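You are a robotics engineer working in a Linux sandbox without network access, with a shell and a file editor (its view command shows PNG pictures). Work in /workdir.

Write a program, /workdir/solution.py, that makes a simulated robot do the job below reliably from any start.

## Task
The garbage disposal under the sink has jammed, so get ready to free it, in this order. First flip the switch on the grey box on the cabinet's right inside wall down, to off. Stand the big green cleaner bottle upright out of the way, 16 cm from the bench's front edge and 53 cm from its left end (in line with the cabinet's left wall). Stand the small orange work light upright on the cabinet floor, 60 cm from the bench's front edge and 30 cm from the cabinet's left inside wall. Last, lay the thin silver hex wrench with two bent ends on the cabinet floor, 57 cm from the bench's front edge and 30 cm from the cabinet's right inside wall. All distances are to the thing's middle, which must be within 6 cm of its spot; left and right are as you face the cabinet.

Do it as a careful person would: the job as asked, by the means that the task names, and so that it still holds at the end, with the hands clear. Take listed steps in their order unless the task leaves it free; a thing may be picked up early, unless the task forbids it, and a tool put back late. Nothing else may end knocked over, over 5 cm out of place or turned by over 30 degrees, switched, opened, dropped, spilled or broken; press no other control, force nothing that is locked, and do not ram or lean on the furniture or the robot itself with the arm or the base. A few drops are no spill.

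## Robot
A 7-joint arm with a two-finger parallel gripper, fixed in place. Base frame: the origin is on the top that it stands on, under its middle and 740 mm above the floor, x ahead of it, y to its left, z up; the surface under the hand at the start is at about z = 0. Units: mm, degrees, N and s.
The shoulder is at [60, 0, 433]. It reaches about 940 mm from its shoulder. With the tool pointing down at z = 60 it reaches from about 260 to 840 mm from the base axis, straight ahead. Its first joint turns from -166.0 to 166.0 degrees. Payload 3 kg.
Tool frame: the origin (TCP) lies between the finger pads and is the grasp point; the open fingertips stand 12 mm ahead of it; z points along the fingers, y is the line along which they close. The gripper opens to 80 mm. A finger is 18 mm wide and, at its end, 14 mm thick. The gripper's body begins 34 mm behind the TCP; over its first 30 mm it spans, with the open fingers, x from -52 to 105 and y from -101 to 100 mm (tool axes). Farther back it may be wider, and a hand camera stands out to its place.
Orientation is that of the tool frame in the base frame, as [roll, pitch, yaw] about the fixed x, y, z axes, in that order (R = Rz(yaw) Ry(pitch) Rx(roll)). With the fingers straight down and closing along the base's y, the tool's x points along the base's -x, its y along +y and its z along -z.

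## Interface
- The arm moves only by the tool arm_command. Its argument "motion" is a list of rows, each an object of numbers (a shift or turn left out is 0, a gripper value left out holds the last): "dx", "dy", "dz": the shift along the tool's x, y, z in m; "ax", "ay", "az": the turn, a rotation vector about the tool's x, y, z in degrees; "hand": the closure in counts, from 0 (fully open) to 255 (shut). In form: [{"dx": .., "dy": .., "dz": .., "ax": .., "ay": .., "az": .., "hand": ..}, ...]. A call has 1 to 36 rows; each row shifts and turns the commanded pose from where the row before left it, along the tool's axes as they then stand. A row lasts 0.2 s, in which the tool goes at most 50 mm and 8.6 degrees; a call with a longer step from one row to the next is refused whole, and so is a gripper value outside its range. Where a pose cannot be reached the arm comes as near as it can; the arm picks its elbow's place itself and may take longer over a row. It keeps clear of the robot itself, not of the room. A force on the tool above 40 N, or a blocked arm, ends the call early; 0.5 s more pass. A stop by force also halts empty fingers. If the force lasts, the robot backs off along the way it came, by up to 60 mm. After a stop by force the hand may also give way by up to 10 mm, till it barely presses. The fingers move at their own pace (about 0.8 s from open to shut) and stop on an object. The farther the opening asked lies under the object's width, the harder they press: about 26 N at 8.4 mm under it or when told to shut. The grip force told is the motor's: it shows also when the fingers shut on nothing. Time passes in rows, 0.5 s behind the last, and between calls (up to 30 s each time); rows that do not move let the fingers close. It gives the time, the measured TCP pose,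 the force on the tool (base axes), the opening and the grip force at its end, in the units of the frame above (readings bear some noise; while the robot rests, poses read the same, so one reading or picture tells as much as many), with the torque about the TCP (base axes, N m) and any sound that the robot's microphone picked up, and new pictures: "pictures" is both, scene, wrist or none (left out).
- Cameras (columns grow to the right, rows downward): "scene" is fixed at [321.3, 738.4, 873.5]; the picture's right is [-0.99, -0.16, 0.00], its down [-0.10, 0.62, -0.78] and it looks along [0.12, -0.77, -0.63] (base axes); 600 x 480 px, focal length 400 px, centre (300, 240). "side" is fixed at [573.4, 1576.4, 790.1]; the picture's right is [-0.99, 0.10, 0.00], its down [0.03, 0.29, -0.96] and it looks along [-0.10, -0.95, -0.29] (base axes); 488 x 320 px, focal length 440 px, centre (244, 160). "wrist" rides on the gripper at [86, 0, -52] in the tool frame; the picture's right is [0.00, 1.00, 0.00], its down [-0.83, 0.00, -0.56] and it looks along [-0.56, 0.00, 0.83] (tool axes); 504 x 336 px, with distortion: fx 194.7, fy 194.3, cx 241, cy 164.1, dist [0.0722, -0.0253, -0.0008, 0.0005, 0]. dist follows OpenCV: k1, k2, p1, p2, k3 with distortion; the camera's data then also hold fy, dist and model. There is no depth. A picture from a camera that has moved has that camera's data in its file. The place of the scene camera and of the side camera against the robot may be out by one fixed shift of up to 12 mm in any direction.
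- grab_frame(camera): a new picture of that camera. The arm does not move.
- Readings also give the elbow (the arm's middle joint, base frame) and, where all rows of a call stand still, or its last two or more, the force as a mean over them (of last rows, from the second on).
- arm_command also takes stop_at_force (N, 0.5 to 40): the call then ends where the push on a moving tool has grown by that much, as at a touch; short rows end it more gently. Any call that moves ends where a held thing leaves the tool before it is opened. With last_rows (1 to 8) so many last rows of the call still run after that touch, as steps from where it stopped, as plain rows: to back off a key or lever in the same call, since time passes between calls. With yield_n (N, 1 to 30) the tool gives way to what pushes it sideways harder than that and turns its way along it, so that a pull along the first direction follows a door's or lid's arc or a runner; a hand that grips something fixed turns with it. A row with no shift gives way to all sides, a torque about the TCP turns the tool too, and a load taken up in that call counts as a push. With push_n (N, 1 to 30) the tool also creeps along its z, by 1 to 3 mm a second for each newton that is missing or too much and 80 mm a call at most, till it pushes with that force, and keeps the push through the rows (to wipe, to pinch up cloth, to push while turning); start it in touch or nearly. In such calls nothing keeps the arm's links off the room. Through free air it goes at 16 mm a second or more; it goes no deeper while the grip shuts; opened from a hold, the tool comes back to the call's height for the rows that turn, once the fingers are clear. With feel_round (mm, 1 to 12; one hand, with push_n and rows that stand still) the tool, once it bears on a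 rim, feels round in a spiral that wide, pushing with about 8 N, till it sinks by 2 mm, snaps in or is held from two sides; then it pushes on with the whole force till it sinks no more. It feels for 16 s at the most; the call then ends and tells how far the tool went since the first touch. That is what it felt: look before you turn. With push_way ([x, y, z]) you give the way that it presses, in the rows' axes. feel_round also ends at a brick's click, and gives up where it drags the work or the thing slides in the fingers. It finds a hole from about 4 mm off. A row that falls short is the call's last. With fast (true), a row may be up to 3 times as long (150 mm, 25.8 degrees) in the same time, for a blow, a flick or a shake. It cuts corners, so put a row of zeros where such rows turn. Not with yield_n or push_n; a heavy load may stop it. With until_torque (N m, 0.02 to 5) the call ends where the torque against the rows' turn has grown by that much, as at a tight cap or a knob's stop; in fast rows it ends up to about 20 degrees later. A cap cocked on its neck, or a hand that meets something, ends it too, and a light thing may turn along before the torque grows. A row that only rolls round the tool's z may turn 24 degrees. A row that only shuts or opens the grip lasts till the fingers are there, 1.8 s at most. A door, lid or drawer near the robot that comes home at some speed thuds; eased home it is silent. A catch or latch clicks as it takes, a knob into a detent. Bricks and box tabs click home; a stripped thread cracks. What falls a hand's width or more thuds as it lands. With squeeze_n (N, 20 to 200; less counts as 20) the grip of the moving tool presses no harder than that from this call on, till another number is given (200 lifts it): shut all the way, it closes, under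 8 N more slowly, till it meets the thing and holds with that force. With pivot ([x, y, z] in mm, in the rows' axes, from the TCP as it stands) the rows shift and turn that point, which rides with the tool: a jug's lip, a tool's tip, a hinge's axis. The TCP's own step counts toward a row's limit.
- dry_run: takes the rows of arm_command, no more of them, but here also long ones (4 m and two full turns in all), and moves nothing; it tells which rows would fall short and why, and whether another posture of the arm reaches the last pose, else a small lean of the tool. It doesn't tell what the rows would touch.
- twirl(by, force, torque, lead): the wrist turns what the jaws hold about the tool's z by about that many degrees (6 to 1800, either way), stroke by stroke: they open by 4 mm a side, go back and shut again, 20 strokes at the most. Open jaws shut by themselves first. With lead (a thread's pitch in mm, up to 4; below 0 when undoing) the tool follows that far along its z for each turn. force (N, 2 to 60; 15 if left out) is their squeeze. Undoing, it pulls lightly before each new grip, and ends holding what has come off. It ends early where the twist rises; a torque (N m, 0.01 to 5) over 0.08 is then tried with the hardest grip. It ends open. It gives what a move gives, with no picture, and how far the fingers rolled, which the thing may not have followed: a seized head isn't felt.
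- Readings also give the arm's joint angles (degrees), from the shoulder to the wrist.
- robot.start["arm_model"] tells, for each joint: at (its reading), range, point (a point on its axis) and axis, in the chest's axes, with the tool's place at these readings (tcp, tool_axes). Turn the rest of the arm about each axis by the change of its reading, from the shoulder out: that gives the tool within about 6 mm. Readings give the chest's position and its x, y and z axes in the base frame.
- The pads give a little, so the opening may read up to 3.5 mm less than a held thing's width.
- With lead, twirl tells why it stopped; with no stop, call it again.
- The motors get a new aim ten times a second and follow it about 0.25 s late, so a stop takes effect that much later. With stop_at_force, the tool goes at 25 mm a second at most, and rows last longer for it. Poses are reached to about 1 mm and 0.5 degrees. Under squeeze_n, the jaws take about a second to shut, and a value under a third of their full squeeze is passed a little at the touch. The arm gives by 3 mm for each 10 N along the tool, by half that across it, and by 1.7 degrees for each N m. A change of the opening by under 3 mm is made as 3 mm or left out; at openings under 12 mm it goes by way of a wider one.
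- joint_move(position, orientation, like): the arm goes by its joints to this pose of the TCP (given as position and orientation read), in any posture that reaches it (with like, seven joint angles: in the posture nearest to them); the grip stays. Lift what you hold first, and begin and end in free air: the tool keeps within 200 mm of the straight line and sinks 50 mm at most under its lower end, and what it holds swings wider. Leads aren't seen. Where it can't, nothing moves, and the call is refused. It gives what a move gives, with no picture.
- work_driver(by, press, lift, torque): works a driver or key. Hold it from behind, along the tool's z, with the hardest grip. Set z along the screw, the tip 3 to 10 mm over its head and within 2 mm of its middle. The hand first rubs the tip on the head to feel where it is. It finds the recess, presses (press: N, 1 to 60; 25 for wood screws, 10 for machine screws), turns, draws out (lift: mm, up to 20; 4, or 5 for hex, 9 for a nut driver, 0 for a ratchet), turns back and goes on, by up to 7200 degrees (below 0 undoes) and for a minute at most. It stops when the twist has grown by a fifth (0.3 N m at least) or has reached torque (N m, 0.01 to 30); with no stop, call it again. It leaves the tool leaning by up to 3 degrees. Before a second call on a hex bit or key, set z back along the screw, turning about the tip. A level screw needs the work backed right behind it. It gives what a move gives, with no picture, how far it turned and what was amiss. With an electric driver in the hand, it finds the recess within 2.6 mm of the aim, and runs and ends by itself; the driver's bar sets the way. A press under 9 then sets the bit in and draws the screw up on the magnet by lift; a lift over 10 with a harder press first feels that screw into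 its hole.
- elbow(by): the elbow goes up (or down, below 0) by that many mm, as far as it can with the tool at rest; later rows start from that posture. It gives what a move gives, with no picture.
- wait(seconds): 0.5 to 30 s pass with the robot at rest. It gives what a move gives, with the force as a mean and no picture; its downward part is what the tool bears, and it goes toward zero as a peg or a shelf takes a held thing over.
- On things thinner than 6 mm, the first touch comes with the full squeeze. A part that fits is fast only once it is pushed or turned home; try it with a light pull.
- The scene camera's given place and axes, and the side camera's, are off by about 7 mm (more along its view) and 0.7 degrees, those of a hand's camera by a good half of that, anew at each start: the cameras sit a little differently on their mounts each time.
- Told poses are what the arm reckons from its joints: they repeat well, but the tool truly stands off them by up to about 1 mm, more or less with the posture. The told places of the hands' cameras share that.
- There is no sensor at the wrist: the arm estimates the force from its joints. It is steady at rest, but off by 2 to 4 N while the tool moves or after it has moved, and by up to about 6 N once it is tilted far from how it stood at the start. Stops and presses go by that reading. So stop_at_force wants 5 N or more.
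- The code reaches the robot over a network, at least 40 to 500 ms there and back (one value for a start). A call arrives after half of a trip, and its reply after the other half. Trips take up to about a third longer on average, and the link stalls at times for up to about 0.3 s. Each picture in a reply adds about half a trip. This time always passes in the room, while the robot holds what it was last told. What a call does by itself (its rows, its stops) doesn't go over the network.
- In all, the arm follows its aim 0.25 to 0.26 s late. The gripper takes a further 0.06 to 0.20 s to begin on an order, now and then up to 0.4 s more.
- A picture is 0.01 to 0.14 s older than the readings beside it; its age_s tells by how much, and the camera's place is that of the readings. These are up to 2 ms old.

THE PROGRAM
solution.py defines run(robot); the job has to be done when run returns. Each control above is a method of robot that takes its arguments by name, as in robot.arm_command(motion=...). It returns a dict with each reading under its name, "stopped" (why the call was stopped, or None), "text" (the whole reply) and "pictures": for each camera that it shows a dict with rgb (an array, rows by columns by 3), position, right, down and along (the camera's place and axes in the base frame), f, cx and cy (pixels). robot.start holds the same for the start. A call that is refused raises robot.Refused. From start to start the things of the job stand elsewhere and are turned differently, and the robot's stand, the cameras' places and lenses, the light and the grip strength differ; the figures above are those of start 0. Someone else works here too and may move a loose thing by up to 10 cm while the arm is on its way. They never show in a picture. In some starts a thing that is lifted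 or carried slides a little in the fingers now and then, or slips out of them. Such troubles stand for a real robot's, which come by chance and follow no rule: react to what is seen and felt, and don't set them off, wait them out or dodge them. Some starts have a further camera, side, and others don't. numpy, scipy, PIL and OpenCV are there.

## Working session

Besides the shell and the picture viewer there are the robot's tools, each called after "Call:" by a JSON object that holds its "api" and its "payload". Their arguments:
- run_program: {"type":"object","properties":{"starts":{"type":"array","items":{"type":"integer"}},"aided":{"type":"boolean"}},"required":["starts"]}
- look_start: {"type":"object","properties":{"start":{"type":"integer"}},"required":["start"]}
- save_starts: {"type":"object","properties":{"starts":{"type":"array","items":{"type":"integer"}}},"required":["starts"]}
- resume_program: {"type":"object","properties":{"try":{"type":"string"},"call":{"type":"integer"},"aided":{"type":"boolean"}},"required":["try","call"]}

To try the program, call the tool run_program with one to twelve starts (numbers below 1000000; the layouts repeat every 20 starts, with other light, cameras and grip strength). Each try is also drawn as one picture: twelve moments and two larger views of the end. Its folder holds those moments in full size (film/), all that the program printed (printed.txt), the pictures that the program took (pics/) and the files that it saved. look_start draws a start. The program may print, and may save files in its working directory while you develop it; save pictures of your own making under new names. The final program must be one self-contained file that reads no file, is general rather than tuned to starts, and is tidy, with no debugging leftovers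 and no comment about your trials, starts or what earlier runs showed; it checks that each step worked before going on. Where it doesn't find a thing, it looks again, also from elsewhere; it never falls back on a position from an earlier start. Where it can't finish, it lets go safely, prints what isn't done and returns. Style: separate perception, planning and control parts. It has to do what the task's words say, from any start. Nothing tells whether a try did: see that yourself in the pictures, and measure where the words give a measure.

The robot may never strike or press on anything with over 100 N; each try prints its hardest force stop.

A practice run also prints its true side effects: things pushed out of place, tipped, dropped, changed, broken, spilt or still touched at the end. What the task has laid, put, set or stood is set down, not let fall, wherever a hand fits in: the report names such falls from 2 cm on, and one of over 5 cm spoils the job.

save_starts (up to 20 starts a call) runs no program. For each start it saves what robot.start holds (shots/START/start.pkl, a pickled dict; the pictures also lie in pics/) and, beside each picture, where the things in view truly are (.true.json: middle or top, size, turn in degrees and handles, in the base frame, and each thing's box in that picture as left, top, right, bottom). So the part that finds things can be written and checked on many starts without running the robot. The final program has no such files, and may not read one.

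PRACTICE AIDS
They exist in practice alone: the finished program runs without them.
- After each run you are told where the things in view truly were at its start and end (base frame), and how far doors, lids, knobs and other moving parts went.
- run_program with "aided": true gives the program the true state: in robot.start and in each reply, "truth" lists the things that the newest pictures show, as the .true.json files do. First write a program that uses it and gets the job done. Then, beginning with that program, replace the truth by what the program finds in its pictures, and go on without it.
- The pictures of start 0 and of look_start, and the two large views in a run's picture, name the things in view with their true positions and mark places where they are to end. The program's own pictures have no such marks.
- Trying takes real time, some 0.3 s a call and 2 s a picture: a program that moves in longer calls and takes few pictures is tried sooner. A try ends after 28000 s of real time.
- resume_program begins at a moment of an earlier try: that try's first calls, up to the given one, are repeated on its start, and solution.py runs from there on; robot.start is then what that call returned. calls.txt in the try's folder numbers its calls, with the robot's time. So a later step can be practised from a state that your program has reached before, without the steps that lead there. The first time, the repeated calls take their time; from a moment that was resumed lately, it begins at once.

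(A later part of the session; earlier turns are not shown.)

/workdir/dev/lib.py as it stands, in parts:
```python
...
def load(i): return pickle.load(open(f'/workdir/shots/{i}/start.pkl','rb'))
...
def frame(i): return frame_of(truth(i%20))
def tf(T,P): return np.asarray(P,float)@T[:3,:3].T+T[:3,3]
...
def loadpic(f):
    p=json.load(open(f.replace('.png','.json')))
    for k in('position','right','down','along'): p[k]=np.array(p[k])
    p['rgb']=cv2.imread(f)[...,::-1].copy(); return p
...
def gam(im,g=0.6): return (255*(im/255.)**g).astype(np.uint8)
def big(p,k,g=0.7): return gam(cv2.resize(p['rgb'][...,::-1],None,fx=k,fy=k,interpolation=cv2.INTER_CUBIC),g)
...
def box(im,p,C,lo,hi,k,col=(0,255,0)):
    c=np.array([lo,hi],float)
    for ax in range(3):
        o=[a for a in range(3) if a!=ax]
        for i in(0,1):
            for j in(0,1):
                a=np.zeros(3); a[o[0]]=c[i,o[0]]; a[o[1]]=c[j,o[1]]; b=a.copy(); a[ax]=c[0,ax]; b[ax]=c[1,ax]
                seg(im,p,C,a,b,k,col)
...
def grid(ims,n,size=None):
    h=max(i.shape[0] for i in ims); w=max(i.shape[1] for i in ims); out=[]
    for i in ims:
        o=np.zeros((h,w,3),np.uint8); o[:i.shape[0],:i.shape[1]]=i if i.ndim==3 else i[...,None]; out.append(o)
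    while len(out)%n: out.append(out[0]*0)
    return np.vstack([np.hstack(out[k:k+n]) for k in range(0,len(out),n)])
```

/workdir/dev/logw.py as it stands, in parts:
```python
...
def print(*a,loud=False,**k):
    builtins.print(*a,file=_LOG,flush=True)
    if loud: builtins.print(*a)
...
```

Call:
{"api": "run_program", "payload": {"starts": [1,2,3,6,7,10], "aided": true}}

```text
start 1: the program ran to its end; ended at 166 s after 152 calls; force stops 0; side effects: none; picture: runs/006_start1/film.png
truly, at the start (base frame, mm): disposal switch middle [467.0, -239.0, 306.0], turned to 25.0 degrees (shut -25.0, open 25.0); green cleaner bottle middle [602.0, 505.0, 138.0], turned 142.0 degrees; bench front strip top [5.0, 150.0, 0.0], turned -90.0 degrees; work light middle [280.0, 366.0, 41.0], turned -3.0 degrees; sink cabinet floor top [480.0, 50.0, 0.0], turned -90.0 degrees; offset hex wrench middle [279.0, 228.0, 3.0], turned -2.0 degrees; tank temperature dial middle [843.0, -102.0, 313.0], turned to 0.0 degrees (shut -70.0, open 70.0)
truly, at the end (base frame, mm): disposal switch middle [467.0, -239.0, 294.0], turned to -24.9 degrees (shut -25.0, open 25.0); green cleaner bottle middle [40.0, 591.0, 138.0], turned -176.0 degrees; bench front strip top [5.0, 150.0, 0.0], turned -90.0 degrees; work light middle [479.0, 290.0, 41.0], turned -21.0 degrees; sink cabinet floor top [480.0, 50.0, 0.0], turned -90.0 degrees; offset hex wrench middle [450.0, 10.0, 3.0], turned -8.0 degrees; white bottle cap middle [40.0, 591.0, 270.0], turned -176.0 degrees
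truly, parts that move: disposal switch turns from -25 (shut) to 25 (open) degrees: 25 at the start, -24.9 to 25 on the way, -24.9 at the end; tank temperature dial turns from -70 (shut) to 70 (open) degrees: 0 at the start, 0 to 0 on the way, 0 at the end; work light button slides from 0 (shut) to 3 (open) mm: -0 at the start, -0 to -0 on the way, -0 at the end; right cabinet door turns from 0 (shut) to 178 (open) degrees: 177 at the start, 177 to 177 on the way, 177 at the end; left cabinet door turns from 0 (shut) to 178 (open) degrees: 177 at the start, 177 to 177 on the way, 177 at the end; strap clasp turns from 0 (shut) to 90 (open) degrees: 0 at the start, 0 to 0 on the way, 0 at the end; extinguisher strap turns from 0 (shut) to 115 (open) degrees: 0 at the start, 0 to 0 on the way, 0 at the end; spray bottle trigger turns from 0 (shut) to 20 (open) degrees: -0 at the start, -0 to -0 on the way, -0 at the end

start 2: the program crashed; ended at 129 s after 134 calls; force stops 0; side effects: none; picture: runs/006_start2/film.png
truly, at the start (base frame, mm): green cleaner bottle middle [783.0, -68.0, 138.0], turned 97.0 degrees; bench front strip top [110.0, 103.0, 0.0], turned -135.0 degrees; work light middle [561.0, 117.0, 41.0], turned 132.0 degrees; sink cabinet floor top [375.0, -304.0, 0.0], turned -135.0 degrees; offset hex wrench middle [369.0, -18.0, 3.0], turned -129.0 degrees; work light button middle [561.0, 117.0, 85.0], slid to -0.0 (shut 0.0, open 3.0); white bottle cap middle [783.0, -68.0, 270.0], turned 97.0 degrees
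truly, at the end (base frame, mm): green cleaner bottle middle [453.0, 388.0, 138.0], turned 43.0 degrees; bench front strip top [110.0, 103.0, 0.0], turned -135.0 degrees; work light middle [542.0, -135.0, 41.0], turned 132.0 degrees; sink cabinet floor top [375.0, -304.0, 0.0], turned -135.0 degrees; offset hex wrench middle [324.0, -310.0, 3.0], turned -129.0 degrees; work light button middle [542.0, -135.0, 85.0], slid to -0.0 (shut 0.0, open 3.0); adjustable spanner middle [318.0, 78.0, 8.0], turned -135.0 degrees; flat screwdriver middle [219.0, -205.0, 15.0], turned -141.0 degrees; sponge middle [463.0, 180.0, 16.0]; water pump pliers middle [126.0, -156.0, 8.0], turned -127.0 degrees; steel sink stopper middle [730.0, -132.0, 11.0], turned -134.0 degrees
truly, parts that move: work light button slides from 0 (shut) to 3 (open) mm: -0 at the start, -0 to -0 on the way, -0 at the end; disposal switch turns from -25 (shut) to 25 (open) degrees: 25 at the start, -25 to 25 on the way, -25 at the end; strap clasp turns from 0 (shut) to 90 (open) degrees: 0 at the start, 0 to 0 on the way, 0 at the end; tank temperature dial turns from -70 (shut) to 70 (open) degrees: 0 at the start, 0 to 0 on the way, 0 at the end; right cabinet door turns from 0 (shut) to 178 (open) degrees: 177 at the start, 177 to 177 on the way, 177 at the end; extinguisher strap turns from 0 (shut) to 115 (open) degrees: 0 at the start, 0 to 0 on the way, 0 at the end; left cabinet door turns from 0 (shut) to 178 (open) degrees: 177 at the start, 177 to 177 on the way, 177 at the end; spray bottle trigger turns from 0 (shut) to 20 (open) degrees: -0 at the start, -0 to -0 on the way, -0 at the end
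Traceback (most recent call last):
  File "solution.py", line 702, in run
    view((330,0,500),0,90); view((250,280,480),90,90); print(seen)
    ~~~~^^^^^^^^^^^^^^^^^^
  File "solution.py", line 654, in view
    st=pl.begin([(tool_rotation(*a),0)],[Stop(p)],arm.joints,80); go(st,80); look()
                                                                  ~~^^^^^^^
  File "solution.py", line 652, in go
    if path is None or not arm.swing(path): raise Trouble('no way')
                                            ^^^^^^^^^^^^^^^^^^^^^^^
<run_path>.Trouble: no way

start 3: the program ran to its end; ended at 165 s after 162 calls; force stops 0; side effects: none; picture: runs/006_start3/film.png
truly, at the start (base frame, mm): green cleaner bottle middle [602.0, 455.0, 138.0], turned 142.0 degrees; work light middle [327.0, 365.0, 41.0], turned -167.0 degrees; sink cabinet floor top [480.0, 0.0, 0.0], turned -90.0 degrees; offset hex wrench middle [281.0, 236.0, 3.0], turned 97.0 degrees; tank temperature dial middle [843.0, -152.0, 313.0], turned to 0.0 degrees (shut -70.0, open 70.0)
truly, at the end (base frame, mm): disposal switch middle [467.0, -289.0, 294.0], turned to -24.9 degrees (shut -25.0, open 25.0); green cleaner bottle middle [35.0, 535.0, 138.0], turned 77.0 degrees; work light middle [480.0, 241.0, 41.0], turned -167.0 degrees; sink cabinet floor top [480.0, 0.0, 0.0], turned -90.0 degrees; offset hex wrench middle [451.0, -41.0, 3.0], turned 97.0 degrees; white bottle cap middle [35.0, 535.0, 270.0], turned 77.0 degrees
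truly, parts that move: tank temperature dial turns from -70 (shut) to 70 (open) degrees: 0 at the start, 0 to 0 on the way, 0 at the end; disposal switch turns from -25 (shut) to 25 (open) degrees: 25 at the start, -24.9 to 25 on the way, -24.9 at the end; work light button slides from 0 (shut) to 3 (open) mm: -0 at the start, -0 to -0 on the way, -0 at the end; right cabinet door turns from 0 (shut) to 178 (open) degrees: 177 at the start, 177 to 177 on the way, 177 at the end; left cabinet door turns from 0 (shut) to 178 (open) degrees: 177 at the start, 177 to 177 on the way, 177 at the end; strap clasp turns from 0 (shut) to 90 (open) degrees: 0 at the start, 0 to 0 on the way, 0 at the end; extinguisher strap turns from 0 (shut) to 115 (open) degrees: 0 at the start, 0 to 0 on the way, 0 at the end

start 6: the program ran to its end; ended at 170 s after 143 calls; force stops 0; side effects: none; picture: runs/006_start6/film.png
truly, at the start (base frame, mm): green cleaner bottle middle [747.0, -104.0, 138.0], turned 97.0 degrees; work light middle [518.0, 63.0, 41.0], turned -88.0 degrees; sink cabinet floor top [339.0, -339.0, 0.0], turned -135.0 degrees; offset hex wrench middle [348.0, -44.0, 3.0], turned -157.0 degrees
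truly, at the end (base frame, mm): green cleaner bottle middle [421.0, 354.0, 138.0], turned 32.0 degrees; work light middle [509.0, -170.0, 41.0], turned -88.0 degrees; sink cabinet floor top [339.0, -339.0, 0.0], turned -135.0 degrees; offset hex wrench middle [290.0, -346.0, 3.0], turned -157.0 degrees; white bottle cap middle [421.0, 354.0, 270.0], turned 32.0 degrees
truly, parts that move: disposal switch turns from -25 (shut) to 25 (open) degrees: 25 at the start, -24.9 to 25 on the way, -24.9 at the end; work light button slides from 0 (shut) to 3 (open) mm: -0 at the start, -0 to -0 on the way, -0 at the end; tank temperature dial turns from -70 (shut) to 70 (open) degrees: 0 at the start, 0 to 0 on the way, 0 at the end; right cabinet door turns from 0 (shut) to 178 (open) degrees: 177 at the start, 177 to 177 on the way, 177 at the end; left cabinet door turns from 0 (shut) to 178 (open) degrees: 177 at the start, 177 to 177 on the way, 177 at the end; strap clasp turns from 0 (shut) to 90 (open) degrees: 0 at the start, 0 to 0 on the way, 0 at the end; extinguisher strap turns from 0 (shut) to 115 (open) degrees: 0 at the start, 0 to 0 on the way, 0 at the end; spray bottle trigger turns from 0 (shut) to 20 (open) degrees: -0 at the start, -0 to -0 on the way, -0 at the end

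start 7: the program ran to its end; ended at 154 s after 148 calls; force stops 0; side effects: none; picture: runs/006_start7/film.png
truly, at the start (base frame, mm): green cleaner bottle middle [602.0, 555.0, 138.0], turned 142.0 degrees; bench front strip top [5.0, 200.0, 0.0], turned -90.0 degrees; work light middle [304.0, 479.0, 41.0], turned -163.0 degrees; sink cabinet floor top [480.0, 100.0, 0.0], turned -90.0 degrees; offset hex wrench middle [270.0, 260.0, 3.0], turned -78.0 degrees; white bottle cap middle [602.0, 555.0, 270.0], turned 142.0 degrees
truly, at the end (base frame, mm): green cleaner bottle middle [46.0, 638.0, 138.0], turned -175.0 degrees; bench front strip top [5.0, 200.0, 0.0], turned -90.0 degrees; work light middle [480.0, 340.0, 41.0], turned -163.0 degrees; sink cabinet floor top [480.0, 100.0, 0.0], turned -90.0 degrees; offset hex wrench middle [451.0, 60.0, 3.0], turned -66.0 degrees; white bottle cap middle [46.0, 638.0, 270.0], turned -175.0 degrees
truly, parts that move: disposal switch turns from -25 (shut) to 25 (open) degrees: 25 at the start, -24.9 to 25 on the way, -24.9 at the end; work light button slides from 0 (shut) to 3 (open) mm: -0 at the start, -0 to -0 on the way, -0 at the end; left cabinet door turns from 0 (shut) to 178 (open) degrees: 177 at the start, 177 to 177 on the way, 177 at the end; right cabinet door turns from 0 (shut) to 178 (open) degrees: 177 at the start, 177 to 177 on the way, 177 at the end; tank temperature dial turns from -70 (shut) to 70 (open) degrees: 0 at the start, 0 to 0 on the way, 0 at the end; extinguisher strap turns from 0 (shut) to 115 (open) degrees: 0 at the start, 0 to 0 on the way, 0 at the end; strap clasp turns from 0 (shut) to 90 (open) degrees: 0 at the start, 0 to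 0 on the way, 0 at the end; spray bottle trigger turns from 0 (shut) to 20 (open) degrees: -0 at the start, -0 to -0 on the way, -0 at the end

start 10: the program ran to its end; ended at 159 s after 150 calls; force stops 0; side effects: none; picture: runs/006_start10/film.png
truly, at the start (base frame, mm): disposal switch middle [467.0, -239.0, 306.0], turned to 25.0 degrees (shut -25.0, open 25.0); green cleaner bottle middle [602.0, 505.0, 138.0], turned 142.0 degrees; bench front strip top [5.0, 150.0, 0.0], turned -90.0 degrees; work light middle [309.0, 460.0, 41.0], turned 46.0 degrees; sink cabinet floor top [480.0, 50.0, 0.0], turned -90.0 degrees; offset hex wrench middle [280.0, 216.0, 3.0], turned 73.0 degrees
truly, at the end (base frame, mm): green cleaner bottle middle [41.0, 589.0, 138.0], turned 179.0 degrees; bench front strip top [5.0, 150.0, 0.0], turned -90.0 degrees; work light middle [481.0, 289.0, 41.0], turned 46.0 degrees; sink cabinet floor top [480.0, 50.0, 0.0], turned -90.0 degrees; offset hex wrench middle [450.0, 10.0, 3.0], turned 73.0 degrees; white bottle cap middle [41.0, 589.0, 270.0], turned 179.0 degrees
truly, parts that move: disposal switch turns from -25 (shut) to 25 (open) degrees: 25 at the start, -25 to 25 on the way, -25 at the end; work light button slides from 0 (shut) to 3 (open) mm: -0 at the start, -0 to -0 on the way, -0 at the end; left cabinet door turns from 0 (shut) to 178 (open) degrees: 177 at the start, 177 to 177 on the way, 177 at the end; tank temperature dial turns from -70 (shut) to 70 (open) degrees: 0 at the start, 0 to 0 on the way, 0 at the end; right cabinet door turns from 0 (shut) to 178 (open) degrees: 177 at the start, 177 to 177 on the way, 177 at the end; strap clasp turns from 0 (shut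) to 90 (open) degrees: 0 at the start, 0 to 0 on the way, 0 at the end; extinguisher strap turns from 0 (shut) to 115 (open) degrees: 0 at the start, 0 to 0 on the way, 0 at the end; spray bottle trigger turns from 0 (shut) to 20 (open) degrees: -0 at the start, -0 to -0 on the way, -0 at the end
```

```bash
cd /workdir; tail -12 runs/006_start2/log.txt | cut -c1-260; for i in 1 2 3 6 7 10; do echo == $i; grep -a "^   " runs/006_start$i/log.txt | awk '{$1="";print}' | sed 's/\[.*\] .* \([0-9]*\) None rel/ tilt \1 rel/' | uniq -c | awk '{printf "%s; ",$0}' | sed 's/green cleaner //g; s/offset hex //g; s/work //g; s/  */ /g' | cut -c1-900; echo; grep -a "REFUSED\|stopped\|heard\|left" runs/006_start$i/log.txt | cut -c1-200 | grep -v "^{"; done
```

```text
122 arm_c t 118.8 [569.5, -140.3, 53.3] q [-144, -85, 117, 139, 108, 68, -156] F [0.3, 0.9, -0.2] w 5.9 34.3  
      123 offset hex wrench [ 568. -140.   43.] -84 0 None rel [ -2.   0. -10.]
124 arm_c t 119.9 [569.5, -140.1, 23.5] q [-145, -87, 121, 136, 111, 67, -156] F [0.1, 0.0, 1.2] w 5.9 33.7  
      125 offset hex wrench [ 568. -140.   13.] -84 0 None rel [ -2.   0. -10.]
126 arm_c t 121.6 [569.6, -140.6, 13.7] q [-146, -87, 122, 135, 112, 66, -156] F [-0.8, 1.4, 4.0] w 5.9 34.3 ["stopped in row 3: the force on the tool changed by as much as was asked; the commanded pose now lies on the row's line, as far along as the tool got"
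      127 offset hex wrench [ 568. -140.    3.] -84 0 None rel [ -2.   1. -11.]
128 arm_c t 122.8 [569.6, -140.6, 13.6] q [-146, -87, 122, 135, 112, 66, -156] F [-1.0, 1.2, 3.1] w 35.8 0.1  
129 arm_c t 125.0 [569.9, -139.7, 93.7] q [-141, -82, 112, 142, 103, 70, -155] F [1.1, 0.3, -0.2] w 35.8 0.1  
131 arm_c t 125.9 [569.9, -139.8, 93.5] q [-141, -82, 112, 142, 103, 70, -155] F [1.0, 0.3, -0.2] w 35.8 0.1  
path 4 0.2
133 joint t 127.8 [532.5, -15.9, 152.8] q [-122, -81, 102, 142, 83, 84, -129] F [-0.1, 0.0, 0.2] w 35.8 0.1  [-121.  -85.  101.  142.   85.   87. -129.]
134 joint t 129.2 [444.1, 71.6, 227.7] q [-100, -82, 91, 143, 64, 99, -101] F [0.6, -1.3, 0.4] w 35.8 0.0  [-100.  -88.   90.  143.   67.  104. -103.]
== 1
 1 disposal switch [ 587. -389. 294.] 0 None -24.9 rel [ 8. 0. -21.]; 1 bottle tilt 0 rel [ -0. -1. -132.]; 1 bottle tilt 0 rel [ -1. 0. -132.]; 1 bottle tilt 0 rel [ -1. 0. -131.]; 1 bottle tilt 0 rel [ 0. 0. -131.]; 1 bottle tilt 0 rel [ -1. 0. -131.]; 1 bottle tilt 0 rel [ -1. -0. -132.]; 1 bottle tilt 0 rel [ -1. 0. -131.]; 1 bottle tilt 0 rel [ -1. 1. -132.]; 3 bottle tilt 0 rel [ 0. 0. -131.]; 1 bottle tilt 0 rel [ 0. 0. -130.]; 1 light tilt 0 rel [ 0. -0. -23.]; 4 light tilt 0 rel [ 0. 0. -23.]; 1 light tilt 0 rel [ -1. 0. -21.]; 1 wrench tilt 0 rel [ -0. -0. -10.]; 1 wrench tilt 0 rel [ 0. -1. -10.]; 1 wrench tilt 0 rel [ -0. 0. -10.]; 1 wrench tilt 0 rel [ 0. -0. -10.]; 1 wrench tilt 0 rel [ 0. 0. -10.]; 1 wrench tilt 0 rel [ 1. 0. -10.]; 1 wrench tilt 0 rel [ 0. 0. -10.]; 

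25 arm_c t 31.0 [579.0, -389.3, 315.5] q [-34, -4, 16, 157, -123, 58, -112] F [-0.7, 1.6, 0.7] w 0.0 18.5 ['heard: click'] 
136 arm_c t 147.3 [570.0, -140.2, 13.2] q [64, 60, -42, 136, 101, 36, -56] F [-0.8, 0.7, 1.0] w 5.9 22.7 ["stopped in row 3: the force on the tool changed by as much as was asked; the commanded pose n
== 2
 1 disposal switch [ 587. -388. 294.] 45 None -25.0 rel [ 8. 1. -21.]; 1 bottle tilt 1 rel [ -0. -1. -132.]; 1 bottle tilt 1 rel [ 0. -1. -131.]; 1 bottle tilt 1 rel [ -1. 0. -132.]; 1 bottle tilt 1 rel [ -1. 1. -131.]; 2 bottle tilt 1 rel [ 1. 1. -131.]; 1 bottle tilt 1 rel [ 2. -0. -131.]; 1 bottle tilt 1 rel [ 2. 2. -131.]; 1 bottle tilt 1 rel [ 4. 1. -132.]; 1 bottle tilt 1 rel [ 3. 2. -132.]; 1 bottle tilt 1 rel [ 4. 1. -132.]; 1 bottle tilt 1 rel [ 5. 2. -132.]; 1 bottle tilt 1 rel [ 4. 2. -132.]; 1 bottle tilt 1 rel [ 4. 2. -131.]; 1 light tilt 1 rel [ -1. -2. -22.]; 1 light tilt 0 rel [ -0. -2. -23.]; 1 light tilt 0 rel [ -1. -2. -23.]; 1 light tilt 0 rel [ -1. -3. -23.]; 2 light tilt 0 rel [ -1. -2. -23.]; 1 wrench tilt 0 rel [ -0. -0. -10.]; 1 wrench tilt 0 rel [ -0. 1. -10.]; 1 wrench tilt 0 rel [ -1. 0. -10.]; 1 wrench tilt 0 rel [ -2. -0. -10.]; 2 wrench tilt 0 rel [ -2. 0. 

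17 arm_c t 18.6 [579.4, -389.3, 315.5] q [-32, 1, -36, 151, -128, 55, -112] F [-1.4, -0.4, 3.3] w 0.0 16.9 ['heard: click'] 
64 arm_c t 64.7 [160.1, 440.2, 269.9] q [-78, -65, 131, 89, -24, 98, -53] F [0.6, 0.2, -2.9] w 42.2 34.5 ["stopped in row 3: the force on the tool changed by as much as was asked; the commanded pose n
95 arm_c t 93.4 [600.3, 139.6, 64.4] q [-128, -72, 120, 123, 91, 55, -19] F [2.7, -0.4, -0.9] w 29.9 34.1 ["stopped in row 3: the force on the tool changed by as much as was asked; the commanded pose 
126 arm_c t 121.6 [569.6, -140.6, 13.7] q [-146, -87, 122, 135, 112, 66, -156] F [-0.8, 1.4, 4.0] w 5.9 34.3 ["stopped in row 3: the force on the tool changed by as much as was asked; the commanded po
== 3
 1 disposal switch [ 587. -389. 294.] 0 None -24.9 rel [ 27. -35. -44.]; 1 bottle tilt 0 rel [ 1. -1. -132.]; 1 bottle tilt 0 rel [ 0. 0. -132.]; 1 bottle tilt 0 rel [ 1. 0. -131.]; 1 bottle tilt 1 rel [ 0. -2. -132.]; 1 bottle tilt 0 rel [ -0. -0. -132.]; 1 bottle tilt 1 rel [ -1. -2. -132.]; 1 bottle tilt 1 rel [ -1. -3. -131.]; 1 bottle tilt 2 rel [ -2. -3. -132.]; 1 bottle tilt 1 rel [ -2. -2. -132.]; 1 bottle tilt 2 rel [ -3. -3. -132.]; 1 bottle tilt 2 rel [ -3. -2. -132.]; 1 bottle tilt 2 rel [ -2. -2. -132.]; 1 bottle tilt 1 rel [ -2. -3. -132.]; 1 bottle tilt 2 rel [ -2. -3. -132.]; 2 bottle tilt 2 rel [ -2. -2. -131.]; 1 bottle tilt 0 rel [ 52. -46. -194.]; 1 light tilt 0 rel [ 0. -0. -23.]; 1 light tilt 0 rel [ 0. 0. -22.]; 1 light tilt 0 rel [ 0. 1. -23.]; 1 light tilt 0 rel [ 0. 0. -22.]; 2 light tilt 0 rel [ 0. 0. -23.]; 1 wrench tilt 0 rel [ 0. 1. -10.]; 1 wrench tilt 0 re

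22 arm_c t 27.0 [579.9, -389.5, 315.7] q [-22, -1, -3, 154, -132, 55, -111] F [-0.3, -1.5, 0.3] w 0.0 33.1 ['heard: click'] 
80 arm_c t 83.7 [160.0, 439.7, 270.2] q [99, 58, 15, 72, -54, 132, -29] F [-0.2, -2.1, -5.4] w 42.4 43.7 ["stopped in row 3: the force on the tool changed by as much as was asked; the commanded pose n
113 arm_c t 116.7 [599.7, 140.8, 63.8] q [72, 46, -33, 128, 66, 25, -29] F [-0.1, -0.2, -2.1] w 29.6 42.9 ["stopped in row 3: the force on the tool changed by as much as was asked; the commanded pose 
143 arm_c t 144.9 [570.4, -141.2, 13.2] q [66, 69, -50, 136, 105, 47, 15] F [0.0, 0.1, 0.7] w 5.6 42.7 ["stopped in row 3: the force on the tool changed by as much as was asked; the commanded pose now
== 6
 1 disposal switch [ 588. -389. 294.] 45 None -24.9 rel [ 9. 0. -21.]; 1 bottle tilt 0 rel [ -0. 1. -133.]; 1 bottle tilt 0 rel [ 0. 1. -132.]; 1 bottle tilt 1 rel [ -2. 2. -132.]; 1 bottle tilt 2 rel [ 0. 4. -132.]; 1 bottle tilt 1 rel [ 0. 2. -132.]; 1 bottle tilt 1 rel [ 2. 3. -132.]; 1 bottle tilt 2 rel [ 3. 3. -132.]; 1 bottle tilt 2 rel [ 3. 4. -132.]; 1 bottle tilt 2 rel [ 3. 3. -132.]; 2 bottle tilt 2 rel [ 4. 4. -132.]; 1 bottle tilt 2 rel [ 5. 4. -132.]; 1 bottle tilt 2 rel [ 4. 4. -132.]; 1 bottle tilt 2 rel [ 4. 3. -132.]; 1 bottle tilt 0 rel [ 65. -33. -194.]; 1 light tilt 0 rel [ 1. 0. -23.]; 1 light tilt 0 rel [ 0. 0. -23.]; 3 light tilt 0 rel [ 1. 0. -23.]; 1 light tilt 0 rel [ 1. 1. -23.]; 1 wrench tilt 0 rel [ -0. -0. -10.]; 1 wrench tilt 0 rel [ 0. 0. -10.]; 1 wrench tilt 0 rel [ -2. 0. -10.]; 1 wrench tilt 0 rel [ 0. 1. -10.]; 2 wrench tilt 0 rel [ 0. 0. -10.]; 1 wren

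17 arm_c t 21.4 [579.6, -389.6, 315.6] q [-34, 5, -42, 147, -136, 50, -108] F [2.3, 4.6, 0.2] w 0.0 21.6 ['heard: click'] 
64 arm_c t 79.0 [161.3, 440.7, 270.8] q [100, 62, -48, 92, -18, 107, -50] F [3.8, 2.4, -4.3] w 42.5 30.9 ["stopped in row 3: the force on the tool changed by as much as was asked; the commanded pose n
95 arm_c t 114.9 [599.9, 139.5, 64.2] q [48, 70, -59, 128, 92, 54, 14] F [1.0, 0.9, -0.5] w 30.0 31.3 ["stopped in row 3: the force on the tool changed by as much as was asked; the commanded pose now 
126 arm_c t 149.2 [570.5, -139.0, 13.2] q [17, 74, -53, 133, 104, 52, 41] F [1.9, 0.4, 1.4] w 6.0 31.4 ["stopped in row 3: the force on the tool changed by as much as was asked; the commanded pose now
== 7
 1 disposal switch [ 587. -389. 294.] 0 None -24.9 rel [ 27. -35. -44.]; 1 bottle tilt 0 rel [ -0. -1. -132.]; 1 bottle tilt 0 rel [ -1. -1. -132.]; 1 bottle tilt 0 rel [ 0. -1. -132.]; 2 bottle tilt 1 rel [ 1. -2. -132.]; 1 bottle tilt 1 rel [ 1. -3. -132.]; 2 bottle tilt 1 rel [ 1. -4. -133.]; 1 bottle tilt 1 rel [ 1. -3. -133.]; 1 bottle tilt 1 rel [ 2. -3. -133.]; 1 bottle tilt 1 rel [ 3. -2. -132.]; 1 bottle tilt 2 rel [ 3. -4. -132.]; 1 bottle tilt 2 rel [ 3. -2. -133.]; 1 bottle tilt 1 rel [ 3. -2. -132.]; 1 bottle tilt 1 rel [ 3. -1. -132.]; 1 bottle tilt 0 rel [ 28. 65. -194.]; 1 light tilt 0 rel [ 0. 1. -23.]; 1 light tilt 0 rel [ 0. 0. -23.]; 1 light tilt 0 rel [ -1. 0. -23.]; 2 light tilt 0 rel [ 0. 0. -22.]; 1 light tilt 0 rel [ 0. -0. -22.]; 2 wrench tilt 0 rel [ 0. 0. -10.]; 1 wrench tilt 0 rel [ 1. 0. -10.]; 1 wrench tilt 0 rel [ 0. 0. -10.]; 1 wrench tilt 0 rel [ 1. -1. 

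17 arm_c t 19.2 [579.5, -390.0, 315.6] q [84, 84, -66, 147, 129, -4, 69] F [2.9, 0.9, 4.1] w 0.0 28.9 ['heard: click'] 
71 arm_c t 76.4 [160.2, 439.7, 270.7] q [93, 26, 5, 130, -152, 68, -13] F [2.3, -2.0, -4.3] w 42.2 36.9 ["stopped in row 3: the force on the tool changed by as much as was asked; the commanded pose no
102 arm_c t 107.9 [599.8, 140.2, 63.4] q [69, 46, -24, 120, 48, 24, -11] F [1.3, 0.1, 2.2] w 29.9 37.3 ["stopped in row 3: the force on the tool changed by as much as was asked; the commanded pose now
132 arm_c t 136.5 [570.8, -139.9, 13.2] q [65, 56, -38, 135, 98, 31, 9] F [0.7, 0.7, 2.7] w 5.8 37.3 ["stopped in row 3: the force on the tool changed by as much as was asked; the commanded pose now l
== 10
 1 disposal switch [ 587. -389. 294.] 0 None -25.0 rel [ 8. 0. -21.]; 1 bottle tilt 0 rel [ -0. -1. -132.]; 1 bottle tilt 0 rel [ 0. 0. -132.]; 1 bottle tilt 0 rel [ -0. 0. -132.]; 1 bottle tilt 1 rel [ -0. 2. -132.]; 1 bottle tilt 1 rel [ 0. 2. -133.]; 2 bottle tilt 0 rel [ 0. 0. -132.]; 1 bottle tilt 0 rel [ -1. -0. -132.]; 1 bottle tilt 0 rel [ 0. -1. -132.]; 1 bottle tilt 0 rel [ 1. 0. -132.]; 1 bottle tilt 0 rel [ -1. -0. -132.]; 1 bottle tilt 0 rel [ 0. -0. -132.]; 1 bottle tilt 0 rel [ 0. 0. -132.]; 1 bottle tilt 0 rel [ 1. 0. -130.]; 1 light tilt 0 rel [ 1. 0. -23.]; 1 light tilt 0 rel [ 1. -1. -23.]; 1 light tilt 0 rel [ 0. -1. -23.]; 1 light tilt 0 rel [ 1. -1. -23.]; 1 light tilt 0 rel [ 1. -1. -22.]; 1 light tilt 0 rel [ -0. -0. -23.]; 2 wrench tilt 0 rel [ 0. 0. -10.]; 1 wrench tilt 0 rel [ 0. 1. -10.]; 1 wrench tilt 0 rel [ -0. -0. -10.]; 2 wrench tilt 0 rel [ 0. 0. -10.]; 

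18 arm_c t 21.6 [579.4, -388.9, 316.0] q [-15, -4, -2, 157, -123, 58, -113] F [-1.7, -0.2, 3.3] w 0.0 17.2 ['heard: click'] 
102 arm_c t 110.5 [600.3, 138.2, 63.8] q [73, 47, -31, 124, 60, 26, -53] F [0.4, 1.4, 0.3] w 29.9 25.2 ["stopped in row 3: the force on the tool changed by as much as was asked; the commanded pose now
133 arm_c t 141.1 [570.3, -140.2, 13.9] q [71, 67, -48, 136, 105, 44, 45] F [1.0, 0.0, 2.1] w 6.1 24.8 ["stopped in row 3: the force on the tool changed by as much as was asked; the commanded pose now
```

```bash
cd /workdir/dev; cat > sheet.py <<'E'
from lib import *
import sys
d=sys.argv[1]; fs=sorted(glob.glob(f'/workdir/runs/{d}/pics/*_wrist.png')); idx=[int(a) for a in sys.argv[2].split(',')] if len(sys.argv)>2 else range(len(fs))
C=frame(int(d.split('start')[1])); ims=[]
for k in idx:
    p=loadpic(fs[k]); im=gam(p['rgb'][...,::-1].copy(),0.8); cv2.putText(im,f"{k} {os.path.basename(fs[k])[:3]} {tf(np.linalg.inv(C),p['position']).round().tolist()}",(3,12),0,0.4,(0,255,255),1); ims.append(im)
cv2.imwrite('/workdir/viz/a.png',grid(ims,int(sys.argv[3]) if len(sys.argv)>3 else 4)); print(len(fs))
E
python3 sheet.py 006_start7 1,2,3,4,5,6,7,8,9,10,11,12,13,18,25,26
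```

```text
54
```

View /workdir/viz/a.png

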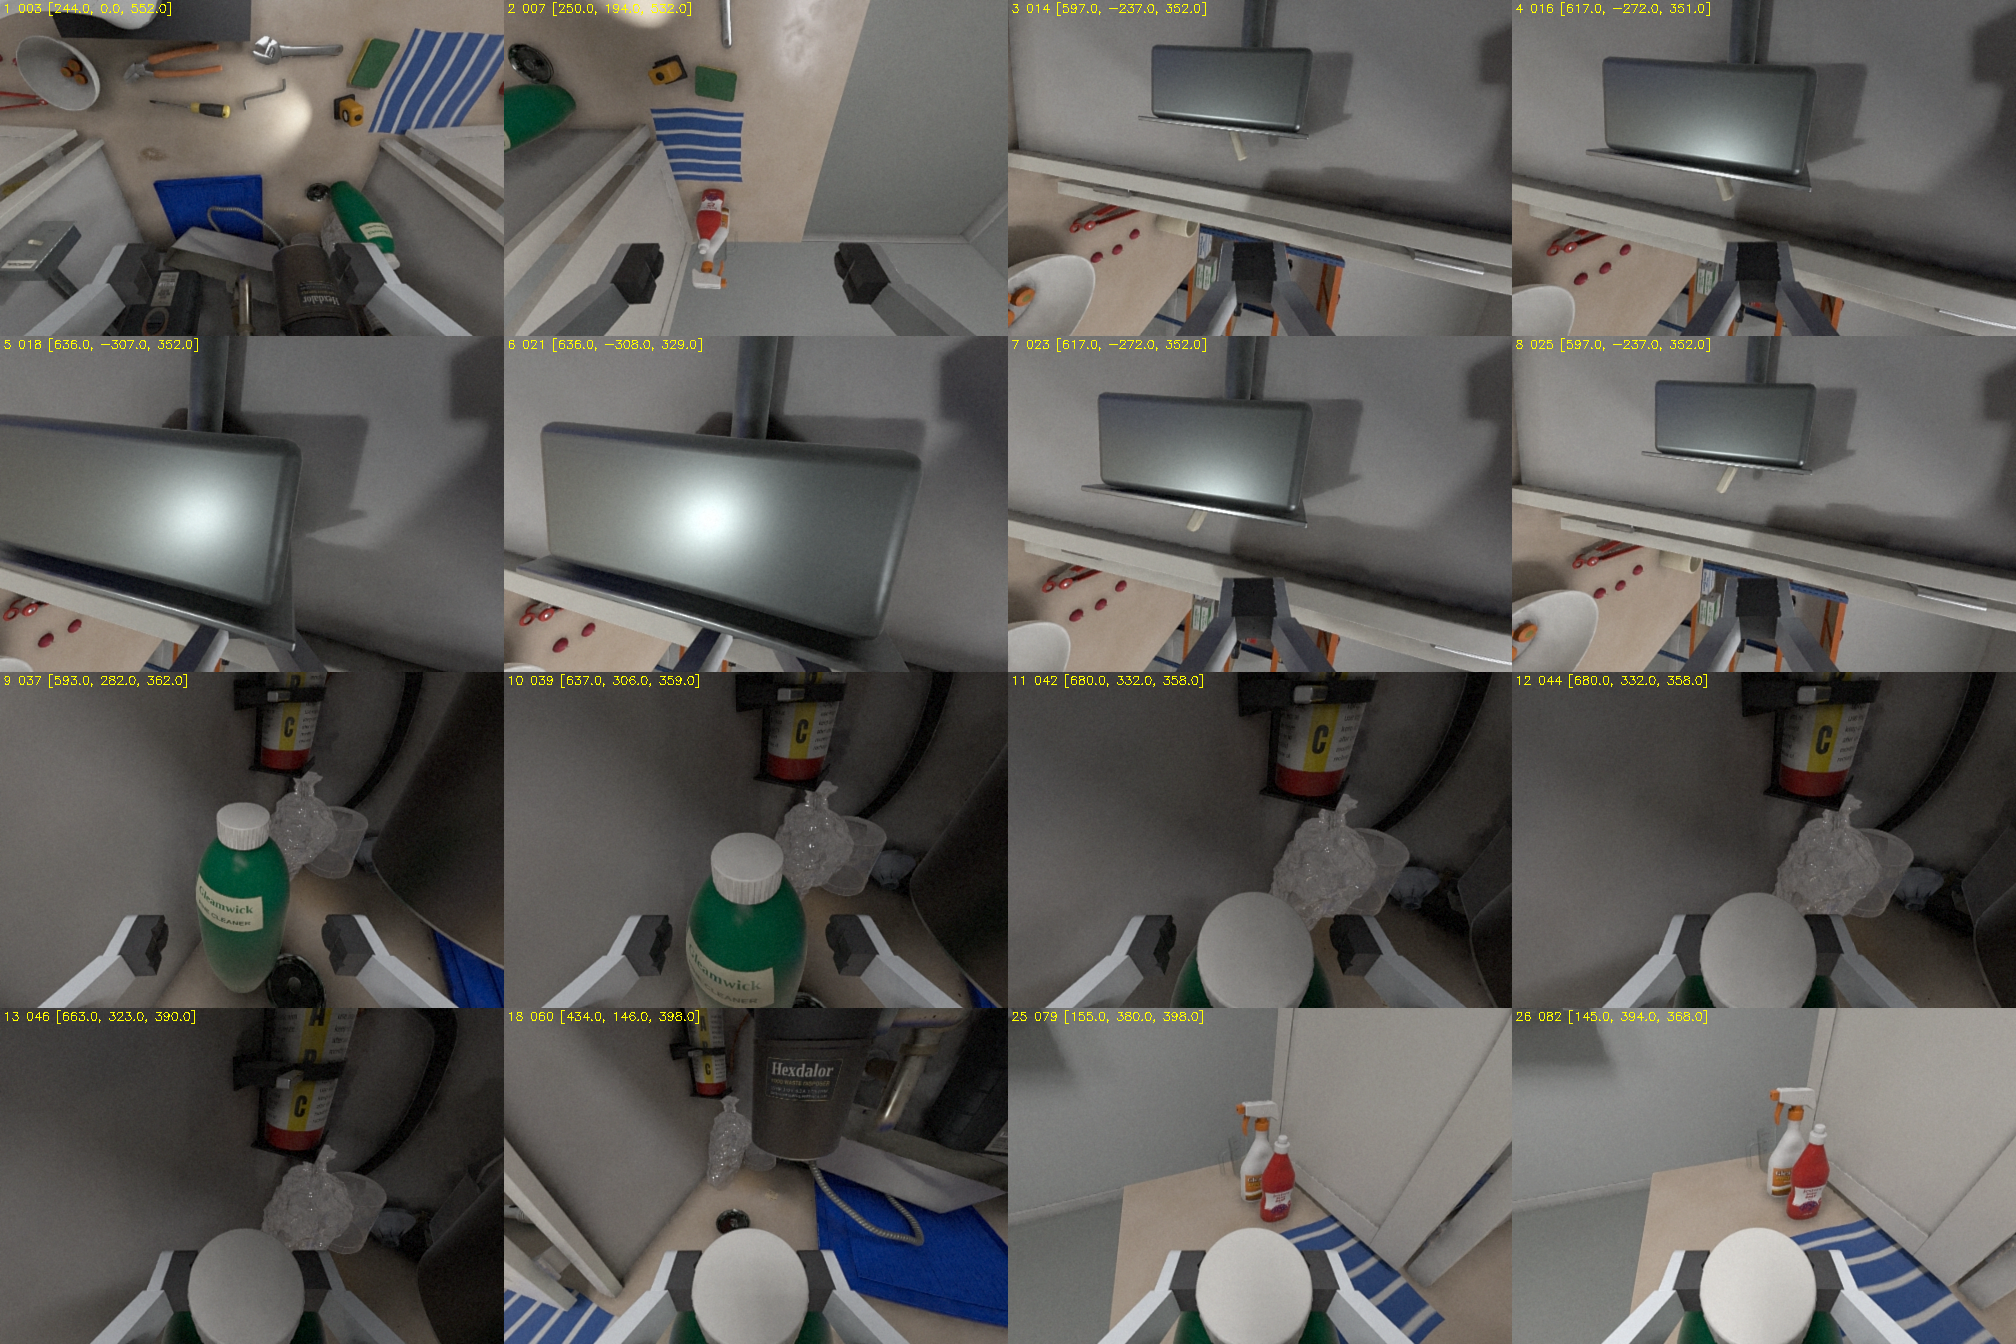

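```bash
cd /workdir/dev; python3 sheet.py 006_start7 28,29,30,31,32,34,39,40,41,42,43,45,50,51,52,53
```

```text
54
```

View /workdir/viz/a.png

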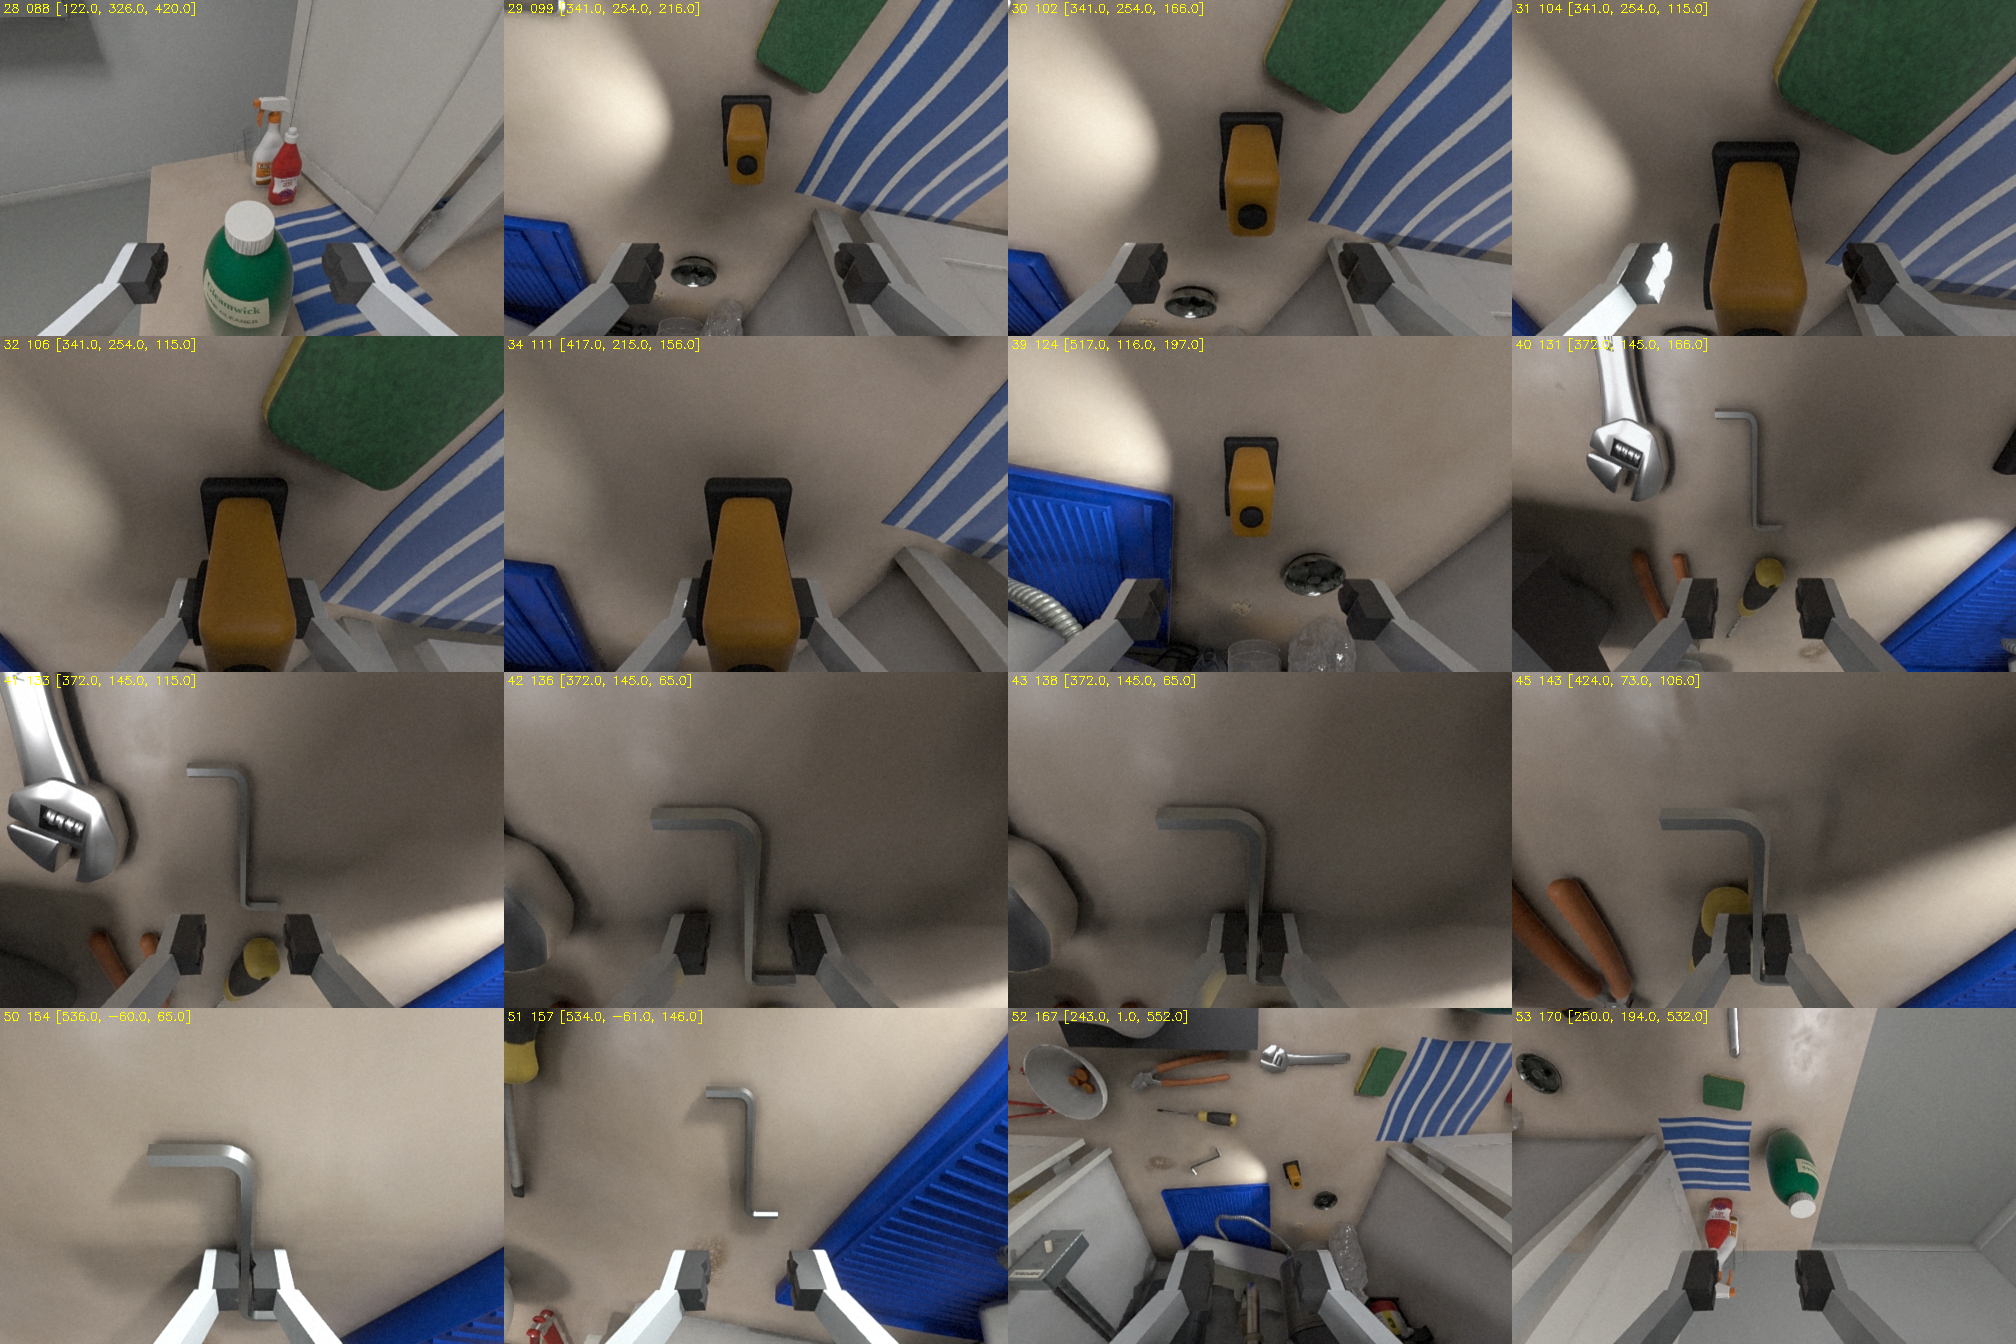

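```bash
cd /workdir/dev; cat > p1.py <<'E'
from lib import *
from scipy.spatial.transform import Rotation
ims=[]
for i in (0,2,5,7,9,10,13,16):
    s=load(i); p=s['pictures']['wrist']; T=np.eye(4); T[:3,:3]=Rotation.from_euler('xyz',s['orientation'],degrees=True).as_matrix(); T[:3,3]=s['position']
    print(i,tf(np.linalg.inv(T),p['position']).round(2),(T[:3,:3].T@p['along']).round(4),(T[:3,:3].T@p['right']).round(4),p['f'],p['fy'],p['cx'],p['cy'],p['dist'],p['rgb'].shape,s['gripper_width'])
    k=4; im=big(p,k,0.6)
    for sgn in(-1,1):
        box(im,p,T,(-9,sgn*40,-9),(9,sgn*54,12),k)
    ims.append(im[215*k:336*k,:][:,np.r_[40*k:180*k,310*k:450*k]])
cv2.imwrite('../viz/a.png',cv2.resize(grid(ims,2),None,fx=.85,fy=.85,interpolation=cv2.INTER_AREA))
E
python3 p1.py
```

```text
0 [ 86.9    0.55 -52.1 ] [-0.5618  0.0009  0.8273] [ 1.0e-04  1.0e+00 -1.1e-03] 194.7 194.3 241.0 164.1 [ 0.0722 -0.0253 -0.0008  0.0005  0.    ] (336, 504, 3) 80.1
2 [ 86.99   0.75 -52.05] [-0.5615  0.      0.8275] [-9.e-04  1.e+00 -7.e-04] 194.7 194.3 241.0 164.1 [ 0.0722 -0.0253 -0.0008  0.0005  0.    ] (336, 504, 3) 80.0
5 [ 85.6    0.35 -51.9 ] [-5.609e-01  2.000e-04  8.279e-01] [1.5e-03 1.0e+00 9.0e-04] 194.7 194.3 241.0 164.1 [ 0.0722 -0.0253 -0.0008  0.0005  0.    ] (336, 504, 3) 80.1
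7 [ 86.6   0.7 -51.5] [-0.563  -0.0013  0.8265] [2.0e-04 1.0e+00 1.8e-03] 194.7 194.3 241.0 164.1 [ 0.0722 -0.0253 -0.0008  0.0005  0.    ] (336, 504, 3) 80.0
9 [ 85.5   0.2 -52.1] [-5.617e-01  5.000e-04  8.273e-01] [-0.001   1.     -0.0012] 194.7 194.3 241.0 164.1 [ 0.0722 -0.0253 -0.0008  0.0005  0.    ] (336, 504, 3) 80.1
10 [ 86.1  -0.2 -51.8] [-0.5647 -0.0022  0.8253] [-0.0015  1.      0.0017] 194.7 194.3 241.0 164.1 [ 0.0722 -0.0253 -0.0008  0.0005  0.    ] (336, 504, 3) 80.0
13 [ 86.19   0.78 -52.15] [-5.623e-01 -3.000e-04  8.269e-01] [-6.e-04  1.e+00  1.e-04] 194.7 194.3 241.0 164.1 [ 0.0722 -0.0253 -0.0008  0.0005  0.    ] (336, 504, 3) 80.0
16 [ 85.99   0.56 -51.85] [-0.5621  0.0021  0.8269] [ 0.0022  1.     -0.001 ] 194.7 194.3 241.0 164.1 [ 0.0722 -0.0253 -0.0008  0.0005  0.    ] (336, 504, 3) 80.0
```

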